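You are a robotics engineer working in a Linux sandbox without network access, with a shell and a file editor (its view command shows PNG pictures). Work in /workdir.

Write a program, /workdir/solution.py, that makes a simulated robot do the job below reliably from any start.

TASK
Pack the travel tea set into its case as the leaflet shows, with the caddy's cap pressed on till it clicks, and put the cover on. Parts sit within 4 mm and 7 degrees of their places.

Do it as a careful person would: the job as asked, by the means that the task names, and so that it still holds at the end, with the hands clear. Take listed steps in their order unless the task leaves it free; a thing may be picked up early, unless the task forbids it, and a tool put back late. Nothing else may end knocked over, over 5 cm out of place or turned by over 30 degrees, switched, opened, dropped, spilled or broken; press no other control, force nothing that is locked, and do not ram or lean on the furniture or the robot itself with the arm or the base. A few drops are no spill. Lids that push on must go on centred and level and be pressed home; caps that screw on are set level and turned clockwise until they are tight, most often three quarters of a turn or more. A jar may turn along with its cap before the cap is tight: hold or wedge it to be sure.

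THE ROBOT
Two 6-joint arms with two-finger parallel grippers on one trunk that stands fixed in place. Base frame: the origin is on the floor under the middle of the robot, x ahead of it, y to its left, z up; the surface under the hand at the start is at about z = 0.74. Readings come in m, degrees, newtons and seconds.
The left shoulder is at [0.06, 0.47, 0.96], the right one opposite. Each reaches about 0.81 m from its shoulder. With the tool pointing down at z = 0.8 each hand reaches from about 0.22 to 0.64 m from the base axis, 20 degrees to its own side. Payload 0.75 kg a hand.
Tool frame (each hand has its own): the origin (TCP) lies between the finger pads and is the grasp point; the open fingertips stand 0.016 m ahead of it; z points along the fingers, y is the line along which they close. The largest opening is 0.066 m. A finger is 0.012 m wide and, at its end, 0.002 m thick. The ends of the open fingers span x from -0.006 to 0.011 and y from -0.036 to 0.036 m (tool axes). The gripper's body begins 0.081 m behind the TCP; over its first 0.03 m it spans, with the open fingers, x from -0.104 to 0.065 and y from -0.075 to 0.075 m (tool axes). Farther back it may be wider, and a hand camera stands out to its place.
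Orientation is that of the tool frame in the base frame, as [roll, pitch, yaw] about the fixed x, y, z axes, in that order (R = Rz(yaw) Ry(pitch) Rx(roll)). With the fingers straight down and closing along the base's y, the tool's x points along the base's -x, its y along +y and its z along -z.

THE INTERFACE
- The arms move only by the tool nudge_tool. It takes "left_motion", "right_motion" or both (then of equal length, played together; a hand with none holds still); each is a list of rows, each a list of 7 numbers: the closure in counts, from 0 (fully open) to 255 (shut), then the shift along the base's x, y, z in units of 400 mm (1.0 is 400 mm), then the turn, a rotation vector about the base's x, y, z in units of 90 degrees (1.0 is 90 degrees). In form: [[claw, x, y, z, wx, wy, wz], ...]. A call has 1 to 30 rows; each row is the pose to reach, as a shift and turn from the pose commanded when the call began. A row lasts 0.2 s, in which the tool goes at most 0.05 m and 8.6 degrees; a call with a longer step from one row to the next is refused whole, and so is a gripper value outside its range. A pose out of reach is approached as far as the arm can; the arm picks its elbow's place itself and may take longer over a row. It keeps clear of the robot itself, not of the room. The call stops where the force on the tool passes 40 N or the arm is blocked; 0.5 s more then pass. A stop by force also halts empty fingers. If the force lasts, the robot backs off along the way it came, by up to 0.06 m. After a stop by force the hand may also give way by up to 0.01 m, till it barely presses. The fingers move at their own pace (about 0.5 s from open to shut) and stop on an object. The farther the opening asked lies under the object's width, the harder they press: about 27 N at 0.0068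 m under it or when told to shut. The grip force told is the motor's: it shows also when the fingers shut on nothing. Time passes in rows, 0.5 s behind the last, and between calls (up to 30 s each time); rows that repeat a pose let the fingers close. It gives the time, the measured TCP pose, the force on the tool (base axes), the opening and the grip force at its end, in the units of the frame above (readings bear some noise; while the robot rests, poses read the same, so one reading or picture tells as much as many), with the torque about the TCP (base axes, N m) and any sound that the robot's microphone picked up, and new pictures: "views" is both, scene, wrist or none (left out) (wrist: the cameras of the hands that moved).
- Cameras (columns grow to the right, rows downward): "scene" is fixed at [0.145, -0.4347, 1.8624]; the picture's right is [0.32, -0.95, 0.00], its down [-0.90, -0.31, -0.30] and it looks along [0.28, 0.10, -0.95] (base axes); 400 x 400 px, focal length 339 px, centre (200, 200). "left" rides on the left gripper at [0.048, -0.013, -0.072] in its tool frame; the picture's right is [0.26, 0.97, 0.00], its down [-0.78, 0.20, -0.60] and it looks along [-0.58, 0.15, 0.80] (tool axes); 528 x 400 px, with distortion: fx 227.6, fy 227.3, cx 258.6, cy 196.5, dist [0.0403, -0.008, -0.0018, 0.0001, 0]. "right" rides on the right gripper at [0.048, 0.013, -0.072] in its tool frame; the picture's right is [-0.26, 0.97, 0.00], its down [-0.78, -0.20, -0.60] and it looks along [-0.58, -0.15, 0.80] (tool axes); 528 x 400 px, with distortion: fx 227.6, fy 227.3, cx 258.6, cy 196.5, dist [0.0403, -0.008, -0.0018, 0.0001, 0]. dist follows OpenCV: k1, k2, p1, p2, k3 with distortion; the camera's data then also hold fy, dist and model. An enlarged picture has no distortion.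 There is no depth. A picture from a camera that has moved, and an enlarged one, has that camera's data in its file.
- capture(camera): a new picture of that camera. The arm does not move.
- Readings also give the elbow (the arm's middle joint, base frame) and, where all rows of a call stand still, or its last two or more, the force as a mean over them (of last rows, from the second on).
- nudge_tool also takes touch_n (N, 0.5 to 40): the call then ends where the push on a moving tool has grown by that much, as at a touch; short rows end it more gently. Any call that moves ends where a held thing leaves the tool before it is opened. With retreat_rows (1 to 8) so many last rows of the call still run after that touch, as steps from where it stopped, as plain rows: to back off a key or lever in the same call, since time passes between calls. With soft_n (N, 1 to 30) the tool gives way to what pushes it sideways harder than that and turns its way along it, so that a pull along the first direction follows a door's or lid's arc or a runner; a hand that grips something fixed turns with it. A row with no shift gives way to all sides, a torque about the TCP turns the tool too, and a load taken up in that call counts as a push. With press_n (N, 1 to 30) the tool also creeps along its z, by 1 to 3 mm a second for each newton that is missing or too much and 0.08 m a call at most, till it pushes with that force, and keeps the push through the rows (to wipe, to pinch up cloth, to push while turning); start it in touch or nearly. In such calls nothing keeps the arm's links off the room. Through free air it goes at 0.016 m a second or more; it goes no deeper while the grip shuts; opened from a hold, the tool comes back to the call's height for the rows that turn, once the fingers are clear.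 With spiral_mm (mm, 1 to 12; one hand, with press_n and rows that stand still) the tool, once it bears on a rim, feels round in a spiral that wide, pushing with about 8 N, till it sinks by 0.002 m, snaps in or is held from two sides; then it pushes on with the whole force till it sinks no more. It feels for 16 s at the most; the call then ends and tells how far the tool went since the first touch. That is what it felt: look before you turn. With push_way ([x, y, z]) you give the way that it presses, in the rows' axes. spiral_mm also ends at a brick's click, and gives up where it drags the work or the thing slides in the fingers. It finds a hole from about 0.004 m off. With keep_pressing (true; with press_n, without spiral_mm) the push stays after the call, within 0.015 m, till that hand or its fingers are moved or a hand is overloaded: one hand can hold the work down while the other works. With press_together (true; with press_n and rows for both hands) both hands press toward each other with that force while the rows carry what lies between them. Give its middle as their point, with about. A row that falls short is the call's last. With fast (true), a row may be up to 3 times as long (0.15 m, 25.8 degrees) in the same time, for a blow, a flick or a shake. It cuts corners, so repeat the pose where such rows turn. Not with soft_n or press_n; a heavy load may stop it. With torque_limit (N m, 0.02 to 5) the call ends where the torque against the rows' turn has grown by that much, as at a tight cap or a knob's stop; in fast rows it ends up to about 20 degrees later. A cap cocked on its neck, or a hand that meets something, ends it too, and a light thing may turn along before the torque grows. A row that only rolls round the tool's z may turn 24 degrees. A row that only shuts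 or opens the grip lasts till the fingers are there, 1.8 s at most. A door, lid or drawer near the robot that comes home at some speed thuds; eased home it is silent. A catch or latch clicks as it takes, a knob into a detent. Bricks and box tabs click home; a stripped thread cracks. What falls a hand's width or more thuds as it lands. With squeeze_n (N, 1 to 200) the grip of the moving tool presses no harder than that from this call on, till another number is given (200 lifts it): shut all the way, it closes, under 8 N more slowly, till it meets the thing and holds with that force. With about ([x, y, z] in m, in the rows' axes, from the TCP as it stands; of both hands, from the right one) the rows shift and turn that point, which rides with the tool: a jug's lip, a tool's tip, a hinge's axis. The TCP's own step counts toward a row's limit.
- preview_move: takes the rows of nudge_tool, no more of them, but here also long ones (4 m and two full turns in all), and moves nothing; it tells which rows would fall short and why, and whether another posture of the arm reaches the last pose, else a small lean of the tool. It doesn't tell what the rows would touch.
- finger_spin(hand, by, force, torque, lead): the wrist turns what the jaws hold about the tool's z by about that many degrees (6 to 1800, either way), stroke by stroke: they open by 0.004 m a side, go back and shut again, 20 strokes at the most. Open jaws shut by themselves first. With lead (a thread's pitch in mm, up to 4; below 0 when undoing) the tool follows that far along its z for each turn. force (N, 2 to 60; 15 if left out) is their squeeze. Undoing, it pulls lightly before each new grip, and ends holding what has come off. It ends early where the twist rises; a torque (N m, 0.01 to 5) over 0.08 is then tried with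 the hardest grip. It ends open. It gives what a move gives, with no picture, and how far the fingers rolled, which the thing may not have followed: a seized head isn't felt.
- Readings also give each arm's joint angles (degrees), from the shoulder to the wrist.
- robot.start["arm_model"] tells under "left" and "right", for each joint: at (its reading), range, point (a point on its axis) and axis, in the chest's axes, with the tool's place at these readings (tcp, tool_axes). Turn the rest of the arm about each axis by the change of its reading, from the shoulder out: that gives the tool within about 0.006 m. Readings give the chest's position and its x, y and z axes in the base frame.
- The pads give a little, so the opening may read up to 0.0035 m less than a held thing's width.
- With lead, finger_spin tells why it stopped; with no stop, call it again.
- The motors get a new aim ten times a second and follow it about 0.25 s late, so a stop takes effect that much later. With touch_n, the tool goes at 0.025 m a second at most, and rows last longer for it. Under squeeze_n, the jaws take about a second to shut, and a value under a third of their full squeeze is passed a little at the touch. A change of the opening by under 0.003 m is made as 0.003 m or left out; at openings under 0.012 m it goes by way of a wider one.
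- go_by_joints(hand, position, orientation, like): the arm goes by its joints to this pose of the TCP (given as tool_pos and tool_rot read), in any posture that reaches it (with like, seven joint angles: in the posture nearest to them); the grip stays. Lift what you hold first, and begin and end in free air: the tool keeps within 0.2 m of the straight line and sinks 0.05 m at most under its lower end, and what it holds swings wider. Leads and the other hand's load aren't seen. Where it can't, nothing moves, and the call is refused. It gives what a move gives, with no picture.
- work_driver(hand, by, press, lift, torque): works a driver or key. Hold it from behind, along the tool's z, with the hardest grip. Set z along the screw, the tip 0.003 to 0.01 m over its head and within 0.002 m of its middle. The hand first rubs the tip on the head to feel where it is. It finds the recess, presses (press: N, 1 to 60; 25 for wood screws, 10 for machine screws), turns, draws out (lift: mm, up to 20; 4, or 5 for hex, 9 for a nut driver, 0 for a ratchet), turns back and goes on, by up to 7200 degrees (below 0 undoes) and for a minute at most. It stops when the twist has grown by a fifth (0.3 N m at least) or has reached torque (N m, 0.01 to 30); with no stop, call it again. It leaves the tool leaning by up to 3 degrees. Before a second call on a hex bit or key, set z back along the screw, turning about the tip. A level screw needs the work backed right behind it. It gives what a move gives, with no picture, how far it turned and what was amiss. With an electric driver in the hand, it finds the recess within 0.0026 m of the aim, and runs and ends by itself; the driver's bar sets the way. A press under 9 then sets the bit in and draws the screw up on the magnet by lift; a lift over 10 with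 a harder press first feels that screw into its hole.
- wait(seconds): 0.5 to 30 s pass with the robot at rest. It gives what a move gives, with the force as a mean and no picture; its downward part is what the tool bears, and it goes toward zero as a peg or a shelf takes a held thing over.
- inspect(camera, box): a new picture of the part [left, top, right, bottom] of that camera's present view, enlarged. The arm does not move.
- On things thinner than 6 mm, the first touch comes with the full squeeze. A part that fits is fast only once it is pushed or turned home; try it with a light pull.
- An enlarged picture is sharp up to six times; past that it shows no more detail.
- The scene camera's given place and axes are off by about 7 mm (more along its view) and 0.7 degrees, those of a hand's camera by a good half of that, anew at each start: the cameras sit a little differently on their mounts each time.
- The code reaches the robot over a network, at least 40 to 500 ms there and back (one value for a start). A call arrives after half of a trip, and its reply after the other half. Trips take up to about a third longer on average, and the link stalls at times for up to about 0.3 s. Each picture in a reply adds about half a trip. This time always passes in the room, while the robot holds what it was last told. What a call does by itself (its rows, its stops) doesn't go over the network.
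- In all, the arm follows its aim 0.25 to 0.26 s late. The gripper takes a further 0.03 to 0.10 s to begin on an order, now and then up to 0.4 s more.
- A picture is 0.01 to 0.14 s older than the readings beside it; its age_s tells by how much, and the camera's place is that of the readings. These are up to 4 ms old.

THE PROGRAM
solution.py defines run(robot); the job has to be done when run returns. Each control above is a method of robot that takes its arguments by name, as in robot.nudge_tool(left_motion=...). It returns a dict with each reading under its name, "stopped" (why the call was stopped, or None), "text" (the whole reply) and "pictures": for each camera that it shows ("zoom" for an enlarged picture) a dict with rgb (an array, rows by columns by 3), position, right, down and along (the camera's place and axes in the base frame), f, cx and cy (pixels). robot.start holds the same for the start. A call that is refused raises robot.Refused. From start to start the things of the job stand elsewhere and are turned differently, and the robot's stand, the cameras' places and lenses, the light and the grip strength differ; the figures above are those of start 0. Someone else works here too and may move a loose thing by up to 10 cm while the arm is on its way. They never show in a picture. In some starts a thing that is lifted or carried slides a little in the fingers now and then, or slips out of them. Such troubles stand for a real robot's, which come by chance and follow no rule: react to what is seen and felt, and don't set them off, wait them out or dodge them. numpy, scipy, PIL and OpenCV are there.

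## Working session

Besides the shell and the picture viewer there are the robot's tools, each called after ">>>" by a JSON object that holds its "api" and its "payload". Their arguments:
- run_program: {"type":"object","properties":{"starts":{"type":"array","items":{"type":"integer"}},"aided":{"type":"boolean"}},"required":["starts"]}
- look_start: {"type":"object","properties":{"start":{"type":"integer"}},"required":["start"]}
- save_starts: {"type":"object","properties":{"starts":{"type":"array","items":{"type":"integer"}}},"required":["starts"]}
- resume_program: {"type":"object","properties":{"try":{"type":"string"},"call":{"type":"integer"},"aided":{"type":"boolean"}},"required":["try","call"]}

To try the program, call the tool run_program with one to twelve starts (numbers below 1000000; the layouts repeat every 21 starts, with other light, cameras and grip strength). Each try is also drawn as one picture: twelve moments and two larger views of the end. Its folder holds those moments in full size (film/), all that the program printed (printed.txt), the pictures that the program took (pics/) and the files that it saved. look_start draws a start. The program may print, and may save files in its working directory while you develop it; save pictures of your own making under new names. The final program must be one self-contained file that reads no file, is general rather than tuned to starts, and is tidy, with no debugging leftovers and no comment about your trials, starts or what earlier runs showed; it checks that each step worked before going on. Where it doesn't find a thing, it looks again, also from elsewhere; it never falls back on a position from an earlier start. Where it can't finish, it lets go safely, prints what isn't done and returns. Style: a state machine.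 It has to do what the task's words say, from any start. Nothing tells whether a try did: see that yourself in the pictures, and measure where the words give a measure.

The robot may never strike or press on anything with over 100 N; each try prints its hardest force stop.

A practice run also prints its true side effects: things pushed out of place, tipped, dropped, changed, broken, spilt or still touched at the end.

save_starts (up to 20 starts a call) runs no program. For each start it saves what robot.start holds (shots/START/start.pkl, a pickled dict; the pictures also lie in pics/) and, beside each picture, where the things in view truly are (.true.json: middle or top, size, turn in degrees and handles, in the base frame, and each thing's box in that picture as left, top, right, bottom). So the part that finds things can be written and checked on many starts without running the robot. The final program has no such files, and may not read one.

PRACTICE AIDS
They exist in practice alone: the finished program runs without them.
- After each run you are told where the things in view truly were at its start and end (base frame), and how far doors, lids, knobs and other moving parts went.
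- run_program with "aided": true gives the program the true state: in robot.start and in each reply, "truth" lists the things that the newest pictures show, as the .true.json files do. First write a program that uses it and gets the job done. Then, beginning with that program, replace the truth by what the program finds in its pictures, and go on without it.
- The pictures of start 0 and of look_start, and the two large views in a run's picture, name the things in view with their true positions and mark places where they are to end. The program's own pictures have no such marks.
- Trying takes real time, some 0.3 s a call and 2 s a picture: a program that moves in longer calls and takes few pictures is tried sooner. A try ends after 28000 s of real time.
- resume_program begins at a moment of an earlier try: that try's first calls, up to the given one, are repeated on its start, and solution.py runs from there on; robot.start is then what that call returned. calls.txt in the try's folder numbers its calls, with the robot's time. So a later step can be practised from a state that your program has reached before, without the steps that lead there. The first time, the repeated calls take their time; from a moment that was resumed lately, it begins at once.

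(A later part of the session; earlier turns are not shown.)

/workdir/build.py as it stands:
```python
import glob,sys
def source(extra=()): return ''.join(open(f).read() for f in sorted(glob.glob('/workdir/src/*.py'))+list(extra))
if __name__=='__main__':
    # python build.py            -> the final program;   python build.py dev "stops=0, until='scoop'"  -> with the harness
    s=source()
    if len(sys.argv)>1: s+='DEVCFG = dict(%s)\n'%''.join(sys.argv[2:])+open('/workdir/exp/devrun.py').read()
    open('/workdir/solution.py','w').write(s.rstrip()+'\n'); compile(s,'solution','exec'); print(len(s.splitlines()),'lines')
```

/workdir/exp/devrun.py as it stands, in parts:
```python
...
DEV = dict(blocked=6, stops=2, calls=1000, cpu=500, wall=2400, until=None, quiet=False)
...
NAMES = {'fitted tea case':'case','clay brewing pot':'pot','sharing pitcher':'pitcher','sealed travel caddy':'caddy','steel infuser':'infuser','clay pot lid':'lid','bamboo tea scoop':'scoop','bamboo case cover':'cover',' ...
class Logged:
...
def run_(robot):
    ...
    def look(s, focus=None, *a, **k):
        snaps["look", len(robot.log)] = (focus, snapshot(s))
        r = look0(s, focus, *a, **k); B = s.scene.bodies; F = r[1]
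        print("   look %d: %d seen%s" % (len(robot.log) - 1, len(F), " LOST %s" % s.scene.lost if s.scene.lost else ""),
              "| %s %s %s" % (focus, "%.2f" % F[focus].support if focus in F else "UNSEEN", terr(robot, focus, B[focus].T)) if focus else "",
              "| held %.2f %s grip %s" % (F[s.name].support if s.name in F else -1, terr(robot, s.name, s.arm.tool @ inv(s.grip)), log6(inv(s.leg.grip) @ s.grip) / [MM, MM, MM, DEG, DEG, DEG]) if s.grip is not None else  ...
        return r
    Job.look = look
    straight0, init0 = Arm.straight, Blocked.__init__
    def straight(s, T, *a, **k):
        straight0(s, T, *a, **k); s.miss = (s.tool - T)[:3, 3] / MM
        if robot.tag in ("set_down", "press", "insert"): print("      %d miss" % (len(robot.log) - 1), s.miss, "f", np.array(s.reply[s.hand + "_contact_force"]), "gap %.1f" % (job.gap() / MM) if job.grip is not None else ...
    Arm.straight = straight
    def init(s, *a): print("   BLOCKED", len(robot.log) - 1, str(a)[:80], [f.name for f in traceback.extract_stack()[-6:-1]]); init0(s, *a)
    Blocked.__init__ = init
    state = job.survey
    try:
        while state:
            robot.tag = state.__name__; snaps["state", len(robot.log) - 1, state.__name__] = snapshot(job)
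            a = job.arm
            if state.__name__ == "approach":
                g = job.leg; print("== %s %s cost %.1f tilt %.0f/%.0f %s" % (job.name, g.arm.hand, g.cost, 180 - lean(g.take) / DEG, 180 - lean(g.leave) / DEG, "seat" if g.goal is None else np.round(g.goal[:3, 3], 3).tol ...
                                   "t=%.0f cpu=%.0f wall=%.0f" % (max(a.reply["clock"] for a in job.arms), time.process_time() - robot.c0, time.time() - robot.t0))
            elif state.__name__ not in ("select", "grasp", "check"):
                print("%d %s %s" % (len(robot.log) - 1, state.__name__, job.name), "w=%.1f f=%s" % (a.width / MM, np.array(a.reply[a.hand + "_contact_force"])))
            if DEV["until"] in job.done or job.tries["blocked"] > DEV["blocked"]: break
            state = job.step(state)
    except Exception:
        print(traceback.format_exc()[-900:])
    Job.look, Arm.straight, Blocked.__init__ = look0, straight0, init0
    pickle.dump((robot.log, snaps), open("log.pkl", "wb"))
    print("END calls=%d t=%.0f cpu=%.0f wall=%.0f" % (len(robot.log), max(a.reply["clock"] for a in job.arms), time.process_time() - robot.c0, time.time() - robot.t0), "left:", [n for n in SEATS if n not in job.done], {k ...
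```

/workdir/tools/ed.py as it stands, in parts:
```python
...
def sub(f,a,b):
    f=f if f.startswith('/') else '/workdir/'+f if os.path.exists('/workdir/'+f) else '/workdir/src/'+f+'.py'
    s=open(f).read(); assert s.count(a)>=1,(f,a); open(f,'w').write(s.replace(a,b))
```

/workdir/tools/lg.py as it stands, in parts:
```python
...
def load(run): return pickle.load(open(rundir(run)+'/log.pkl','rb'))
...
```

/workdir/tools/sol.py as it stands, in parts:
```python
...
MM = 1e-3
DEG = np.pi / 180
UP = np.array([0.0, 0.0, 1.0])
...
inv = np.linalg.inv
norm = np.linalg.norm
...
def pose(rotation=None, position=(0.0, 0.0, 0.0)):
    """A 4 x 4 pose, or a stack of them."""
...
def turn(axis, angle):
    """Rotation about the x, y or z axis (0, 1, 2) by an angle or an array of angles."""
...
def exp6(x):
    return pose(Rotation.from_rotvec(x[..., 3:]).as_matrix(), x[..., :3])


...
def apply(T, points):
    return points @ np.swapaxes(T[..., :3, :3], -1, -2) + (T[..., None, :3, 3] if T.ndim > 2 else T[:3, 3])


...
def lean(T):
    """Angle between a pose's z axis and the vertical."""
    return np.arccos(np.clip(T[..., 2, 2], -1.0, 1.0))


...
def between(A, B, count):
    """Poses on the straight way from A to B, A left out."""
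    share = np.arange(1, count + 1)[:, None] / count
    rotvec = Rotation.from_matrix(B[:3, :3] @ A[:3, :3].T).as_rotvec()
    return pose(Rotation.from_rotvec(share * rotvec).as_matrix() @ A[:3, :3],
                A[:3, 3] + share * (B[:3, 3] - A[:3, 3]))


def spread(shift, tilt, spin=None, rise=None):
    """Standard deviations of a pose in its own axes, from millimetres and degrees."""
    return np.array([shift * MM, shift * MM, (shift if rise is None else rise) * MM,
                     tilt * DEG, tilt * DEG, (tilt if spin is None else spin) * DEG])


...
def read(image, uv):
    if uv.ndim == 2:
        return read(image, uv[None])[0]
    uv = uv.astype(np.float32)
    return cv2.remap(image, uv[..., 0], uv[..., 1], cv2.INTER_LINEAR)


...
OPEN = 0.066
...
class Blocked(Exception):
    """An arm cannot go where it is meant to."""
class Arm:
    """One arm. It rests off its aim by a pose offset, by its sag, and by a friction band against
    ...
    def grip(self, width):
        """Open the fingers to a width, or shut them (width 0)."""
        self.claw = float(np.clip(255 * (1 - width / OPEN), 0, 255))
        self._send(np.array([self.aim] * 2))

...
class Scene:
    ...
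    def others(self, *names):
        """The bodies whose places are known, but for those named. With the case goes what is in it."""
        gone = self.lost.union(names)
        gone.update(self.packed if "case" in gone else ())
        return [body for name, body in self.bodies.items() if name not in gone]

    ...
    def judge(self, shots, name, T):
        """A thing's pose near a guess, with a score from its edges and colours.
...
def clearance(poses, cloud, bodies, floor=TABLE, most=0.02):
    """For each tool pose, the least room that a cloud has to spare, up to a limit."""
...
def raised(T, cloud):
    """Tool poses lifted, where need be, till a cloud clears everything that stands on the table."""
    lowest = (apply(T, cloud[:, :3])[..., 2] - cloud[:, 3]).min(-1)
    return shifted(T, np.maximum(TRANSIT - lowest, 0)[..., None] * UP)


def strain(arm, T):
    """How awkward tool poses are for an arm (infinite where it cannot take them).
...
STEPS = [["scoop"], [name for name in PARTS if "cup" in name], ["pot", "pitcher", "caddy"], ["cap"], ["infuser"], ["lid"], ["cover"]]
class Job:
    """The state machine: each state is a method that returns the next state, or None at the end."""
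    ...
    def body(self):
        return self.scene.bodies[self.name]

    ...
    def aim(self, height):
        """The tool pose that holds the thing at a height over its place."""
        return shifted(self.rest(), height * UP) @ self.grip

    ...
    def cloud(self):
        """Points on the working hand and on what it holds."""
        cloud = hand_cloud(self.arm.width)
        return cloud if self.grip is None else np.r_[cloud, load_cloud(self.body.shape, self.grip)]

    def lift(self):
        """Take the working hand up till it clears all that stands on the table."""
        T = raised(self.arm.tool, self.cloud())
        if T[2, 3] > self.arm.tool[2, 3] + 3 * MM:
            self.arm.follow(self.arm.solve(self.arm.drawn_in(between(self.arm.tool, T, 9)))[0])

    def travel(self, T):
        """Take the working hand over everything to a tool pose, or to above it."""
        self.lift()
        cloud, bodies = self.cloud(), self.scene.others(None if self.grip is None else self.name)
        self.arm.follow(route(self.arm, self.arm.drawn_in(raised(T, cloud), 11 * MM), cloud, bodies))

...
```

View /workdir/out/m1.png

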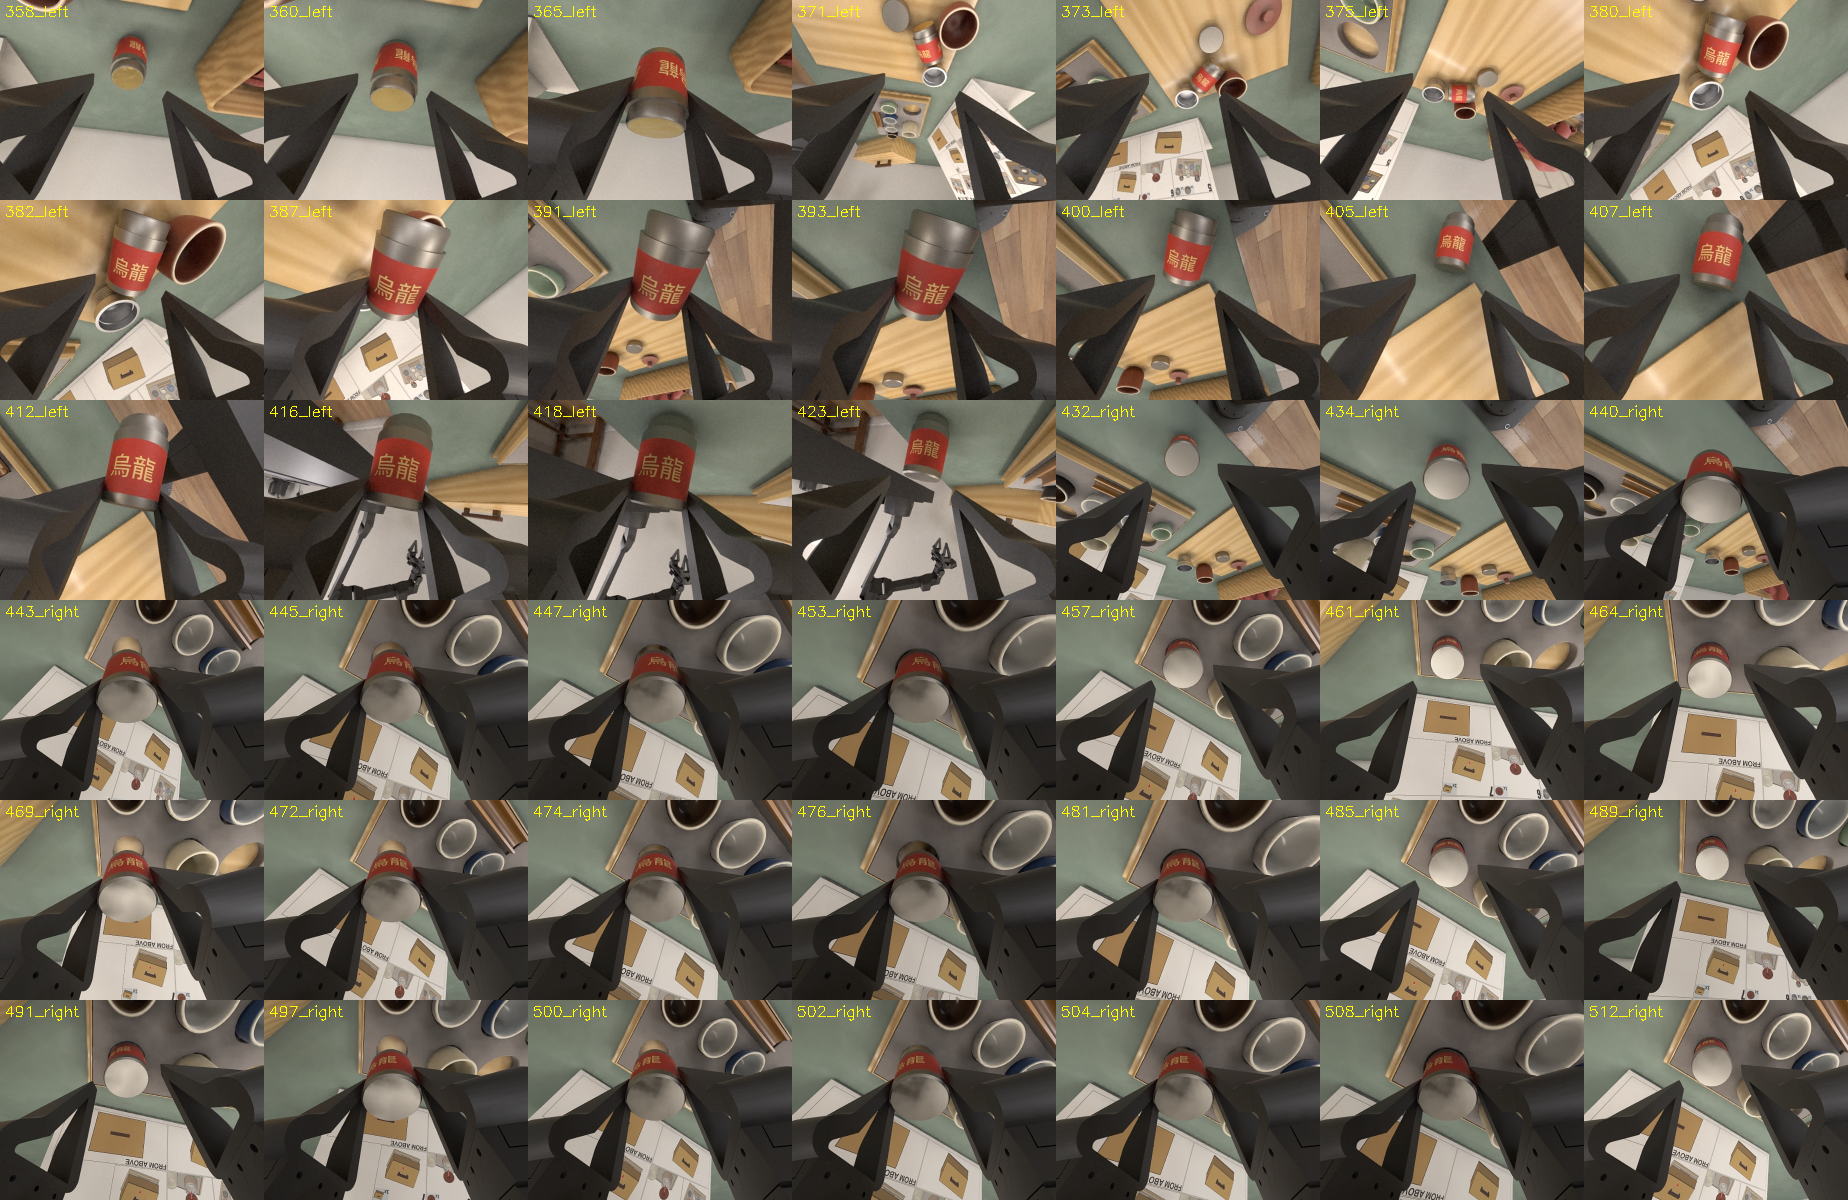

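```bash
cd /workdir/tools && cat > s1.py <<'E'
from lg import *
for d in sorted(glob.glob('/workdir/runs/0[12]*')):
    if not os.path.exists(d+'/log.pkl') or os.path.basename(d)<'018': continue
    try: log,snaps=load(os.path.basename(d)) if False else pickle.load(open(d+'/log.pkl','rb'))
    except Exception as e: print(d,e); continue
    for i,e in enumerate(log):
        o=e['out']
        if o.get('stopped') and 'left the' in o['stopped']:
            h='left' if 'left_motion' in e['args'] else 'right'; r=np.array(e['args'][h+'_motion'])
            row=int(o['stopped'].split('row ')[1].split()[0]); v=norm(np.diff(np.r_[np.zeros((1,3)),r[:,1:4]],axis=0),axis=1)*.4/.2
            tr=[l for l in open(d+'/trace.txt')] if os.path.exists(d+'/trace.txt') else []
            k=next((n for n,l in enumerate(tr) if l.startswith('   BLOCKED %d '%i)),None)
            name=[l for l in tr[:k] if l.startswith('==')][-1].split(' cost')[0] if k else '?'
            after=next((l.strip()[:120] for l in tr[k:] if 'look' in l and 'tilt' in l),'') if k else ''
            print(os.path.basename(d),i,name,'row',row,'/',len(r),'v',v[max(0,row-4):row].round(2).tolist(),np.round(o[h+'_tool_pos'],2).tolist(),'|',after)
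E
python s1.py
```

```text
020_start19 345 == pitcher left row 7 / 11 v [0.05, 0.05, 0.05, 0.05] [0.58, 0.3, 0.85] | look 356: 5 seen | pitcher 0.97 [ 5.7 -5.2 -0.2] tilt 0/0
020_start19 608 == infuser right row 14 / 15 v [0.07, 0.05, 0.02, 0.0] [0.51, -0.13, 0.88] | look 617: 3 seen | case 0.85 [ 0.8 -5.6 -0.4] tilt 0/0 yaw -0.9
023_start12 272 == pitcher right row 8 / 11 v [0.05, 0.05, 0.05, 0.05] [0.31, -0.02, 0.86] | look 288: 2 seen | pitcher 0.87 [ 4.2 -0.9  0.7] tilt 91/92
023_start6 305 == pitcher right row 6 / 11 v [0.05, 0.05, 0.05, 0.05] [0.32, -0.0, 0.85] | look 321: 4 seen | pitcher 0.95 [-7.1 -0.9 -0.4] tilt 0/0
023_start6 356 == pot left row 9 / 11 v [0.05, 0.05, 0.05, 0.05] [0.67, 0.12, 0.86] | look 367: 2 seen | pot 0.95 [-4.4 -1.1 -0.4] tilt 0/0
024_start42 216 == pitcher left row 11 / 13 v [0.15, 0.12, 0.08, 0.03] [0.34, 0.01, 0.9] | look 231: 4 seen | pitcher 0.97 [ 3.2 -2.8 -0.1] tilt 0/0
024_start6 584 == cover right row 5 / 11 v [0.06, 0.06, 0.06, 0.06] [0.44, -0.49, 0.91] | look 594: 2 seen | case 0.81 [-6.3 -2.7 -0.6] tilt 0/0 yaw 0.1
025_start55 306 == caddy left row 11 / 11 v [0.05, 0.05, 0.0, 0.0] [0.54, 0.09, 0.87] | look 318: 5 seen | caddy 0.85 [-0.7 -3.  -0.1] tilt 0/0
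```

```bash
cd /workdir && cat tools/ed.py tools/an.py tools/dev.py && python - <<'E'
s=open('exp/devrun.py').read()
s=s.replace('''    state = job.survey
''','''    rng = np.random.default_rng(int(abs(robot.start["left_tool_pos"][0] + 3 * robot.start["right_tool_pos"][2] + robot.start["pictures"]["left"]["f"]) * 1e5) + DEV.get("seed", 0))
    if DEV.get("steps"): STEPS[:] = DEV["steps"]
    todo = {n: rng.choice(DEV.get("modes", ["lift", "lift", "way", "goal", "seat"])) for n in DEV.get("drop", ())}
    carry0 = Job.carry
    def carry(s):
        mode = todo.get(s.name)
        if mode is None or (mode == "seat" and not s.parent): return carry0(s)
        del todo[s.name]
        s.lift(); s.look()
        if mode != "lift":
            A, B = s.arm.tool, raised(s.aim(0.0), s.cloud())
            s.travel(between(A, B, 10)[rng.integers(2, 9) if mode == "way" else 9])
        for _ in range(30):
            a, tilt = rng.uniform(0, 2 * np.pi), rng.uniform(*DEV.get("tilt", (5, 50))) * DEG * (0.15 if s.name == "cover" else 1)
            c = apply(s.arm.tool @ inv(s.grip), s.body.shape.middle)
            T = raised(pose(None, c) @ exp6(np.r_[0, 0, 0, tilt * np.cos(a), tilt * np.sin(a), 0]) @ pose(None, -c) @ s.arm.tool, s.cloud())
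            if strain(s.arm, T) < 8 and clearance(T[None], s.cloud(), s.scene.others(s.name))[0] > 0.005: s.arm.straight(T); break
        else: tilt = 0
        s.arm.grip(OPEN); robot.wait(seconds=1.5); robot.capture(camera="scene")
        ts = [t for t in robot.truth if NAMES.get(t["name"]) == s.name]
        print("   DROP %d %s %s let go at %s tilt %.0f ->" % (len(robot.log) - 1, s.name, mode, np.round(apply(s.arm.tool @ inv(s.grip), s.body.shape.middle), 3).tolist(), tilt / DEG), [(t["centre"], t["tilt"]) for t in ts])
        raise Blocked("injected")
    Job.carry = carry
    state = job.survey
''').replace("    Job.look, Arm.straight, Blocked.__init__ = look0, straight0, init0\n","    Job.look, Arm.straight, Blocked.__init__, Job.carry = look0, straight0, init0, carry0\n")
open('exp/devrun.py','w').write(s)
E
```

```text
import os
def sub(f,a,b):
    f=f if f.startswith('/') else '/workdir/'+f if os.path.exists('/workdir/'+f) else '/workdir/src/'+f+'.py'
    s=open(f).read(); assert s.count(a)>=1,(f,a); open(f,'w').write(s.replace(a,b))
import sys,glob,re
# anomalies in traces:  an.py 020 [context]
for f in sorted(glob.glob(f'/workdir/runs/{sys.argv[1]}*/trace.txt')):
    L=[l.rstrip() for l in open(f)]; print('#####',f.split('/')[-2]); lost=set(); seq=[]; prev=''
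    for l in L:
        m=re.search(r"LOST (\{.*?\})",l); now=eval(m.group(1)) if m else set() if 'look' in l else lost
        if now-lost: seq.append('[lost %s @%s]'%(','.join(now-lost),l.split()[1].rstrip(':')))
        lost=now
        if l.startswith('=='):
            w=l.split(' cost ')[0][3:].rsplit(' ',1); c=float(l.split(' cost ')[1].split()[0])
            seq.append(('' if w[0]==prev else '| '+w[0]+' ')+w[1][0].upper()+('s' if ' seat ' in l else 't')+('(%.0f)'%c if c>8 else '')); prev=w[0]
        elif re.match(r'\d+ (search|retry|withdraw|make_room|recover|press|survey|finish)',l): seq.append('%s@%s'%(l.split()[1],l.split()[0]))
        elif 'BLOCKED' in l: seq.append('<'+l.strip()[:110]+'>')
        elif 'TEXT' in l and not re.search('snap',l): seq.append('<'+l.strip()[5:70]+'>')
        elif l.startswith(('END','Trace','Not done')) or 'Error' in l: seq.append('\n'+l[:200])
    print(' '.join(seq))
import sys,pickle,glob,time; sys.path[:0]=['/workdir','/workdir/tools']
import build
open('/workdir/tools/sol.py','w').write(build.source())
from sol import *
import sol
from mont import mont,save
np.set_printoptions(suppress=True,linewidth=170,precision=2)
def loadlog(run): return pickle.load(open(sorted(glob.glob(f'/workdir/runs/{run}*/log.pkl'))[0],'rb'))
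def dots(v,pts,im=None,col=(255,0,255),S=2):
    if im is None: im=cv2.resize(v.rgb,None,fx=S,fy=S,interpolation=cv2.INTER_CUBIC)
    for u in pts: cv2.circle(im,tuple(int(x) for x in np.round((u+.5)*S-.5)),1,col,-1)
    return im
def logs(): return sorted(glob.glob('/workdir/runs/010*')+glob.glob('/workdir/runs/015*'))
def survey(d):
    log=pickle.load(open(d+'/log.pkl','rb'))
    class R: start=log[0]['out']
    arms={h:Arm(R,h) for h in HANDS}; shots=[]; tr={}
    for e in log:
        for t in e['out'].get('truth') or []:
            tr.setdefault((t['name'],tuple(np.round(t['centre'],2))),t)
        if e['name']=='nudge_tool':
            for a in arms.values(): a.reply=e['out']
        if e['name']=='capture' and e['args']['camera'] in HANDS:
            h=e['args']['camera']; shots.append(Shot(arms[h],e["out"]["pictures"][h])); shots[-1].rgb=e["out"]["pictures"][h]["rgb"]
    return arms,shots,list(tr.values())
def draw(s,bodies,S=1.5,im=None,col=(255,0,255)):
    if im is None: im=cv2.resize(s.rgb,None,fx=S,fy=S,interpolation=cv2.INTER_CUBIC)
    for b in bodies:
        e=s.edges(b.shape,b.T,[o for o in bodies if o is not b])[0] if len(b.shape.edges) or b.shape.outlines else np.concatenate([s.pixels(apply(inv(s.camera)@b.T,p[0])) for p in b.shape.patches])
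        for u in e: cv2.circle(im,tuple(int(x) for x in np.round((u+.5)*S-.5)),int(S>2.5 or len(b.shape.edges)+len(b.shape.outlines)==0),col,-1)
    return im
NAMES={'fitted tea case':'case','clay brewing pot':'pot','sharing pitcher':'pitcher','sealed travel caddy':'caddy','steel infuser':'infuser','clay pot lid':'lid','bamboo tea scoop':'scoop','bamboo case cover':'cover','travel caddy cap':'cap','tea ware board':'board','bamboo washing basket':'basket','travel tea set leaflet':'leaflet'}
def shape_of(n): return PARTS.get(n) or dict(case=CASE,cover=COVER,board=BOARD,basket=BASKET,leaflet=LEAFLET)[n]
def tbodies(tr):
    out={}; cups=['green cup','blue cup','white cup','black cup']
    for t in tr:
        n=NAMES.get(t['name']) or (cups.pop(0) if t['name']=='tasting cup' and cups else None)
        if not n or n in out: continue
        b=Body(n,shape_of(n),pose(turn(2,(t['yaw']+(90 if n in('basket','leaflet') else 0))*DEG),np.array(t['centre'])-[0,0,t['size'][2]/2])); b.tilt=t['tilt']; b.centre=np.array(t['centre']); b.half=t['size'][2]/2
        if b.tilt==0: b.T[2,3]=t['foot_top_z'][0]
        out[n]=b
    return out
def fit_fingers(M,s):
    f=max((Fit([s],s.fingers,s.camera@inv(m),spread(6,.45)) for m in (s.arm.mount,s.arm.given_mount)),key=lambda f:f.support)
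    if f.support>.75: f.information=f.information*.2; M.add(s,None,f); M.solve(2)
    return f.support
def calibrated(d):
    arms,shots,tr=survey(d); B=tbodies(tr); A,P,T=pickle.load(open('/workdir/out/tcal.pkl','rb'))[d]
    for h in HANDS: arms[h].offset,arms[h].mount,arms[h].base=A[h]
    for s,p in zip(shots,P): s.play=p; s.mask_fingers()
    for n,b in B.items(): b.T=T[n]
    return arms,shots,B
```

```bash
cd /workdir/tools && python - <<'E'
from ed import sub
sub('f_find','''def foot(shape, T):''','''def end_for_end(shape, T):
    """Where a round thing lies on its side, the poses in which it lies there the other way round."""
    lying = shape.round and abs(lean(T) - 90 * DEG) < 22 * DEG
    return [T @ pose(turn(0, np.pi), (shape.height + by * MM) * UP) for by in (0, -10, 10) if lying]


def foot(shape, T):''')
sub('f_find','''                result.append((*self.judge(shots, name, T), name))
''','''                result += [(*self.judge(shots, name, guess), name) for guess in [T] + end_for_end(shape, T)[:1]]
''')
sub('f_find','''        starts = [(body.T, spread(4, 4)), (flat, standing)] if loose else []
''','''        starts = [(flat, standing)] + [(T, spread(4, 4)) for T in [body.T] + end_for_end(shape, body.T)] if loose else []
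''')
sub('h_job','tries[name] < 9]','tries[name] < 14]')
E
cd .. && python build.py dev "stops=6, blocked=14, calls=1500, wall=3300, until='infuser', drop=['pot','pitcher','caddy','infuser'], steps=[['white cup','black cup'],['pot','pitcher','caddy'],['infuser']]"
```

```text
2013 lines
```

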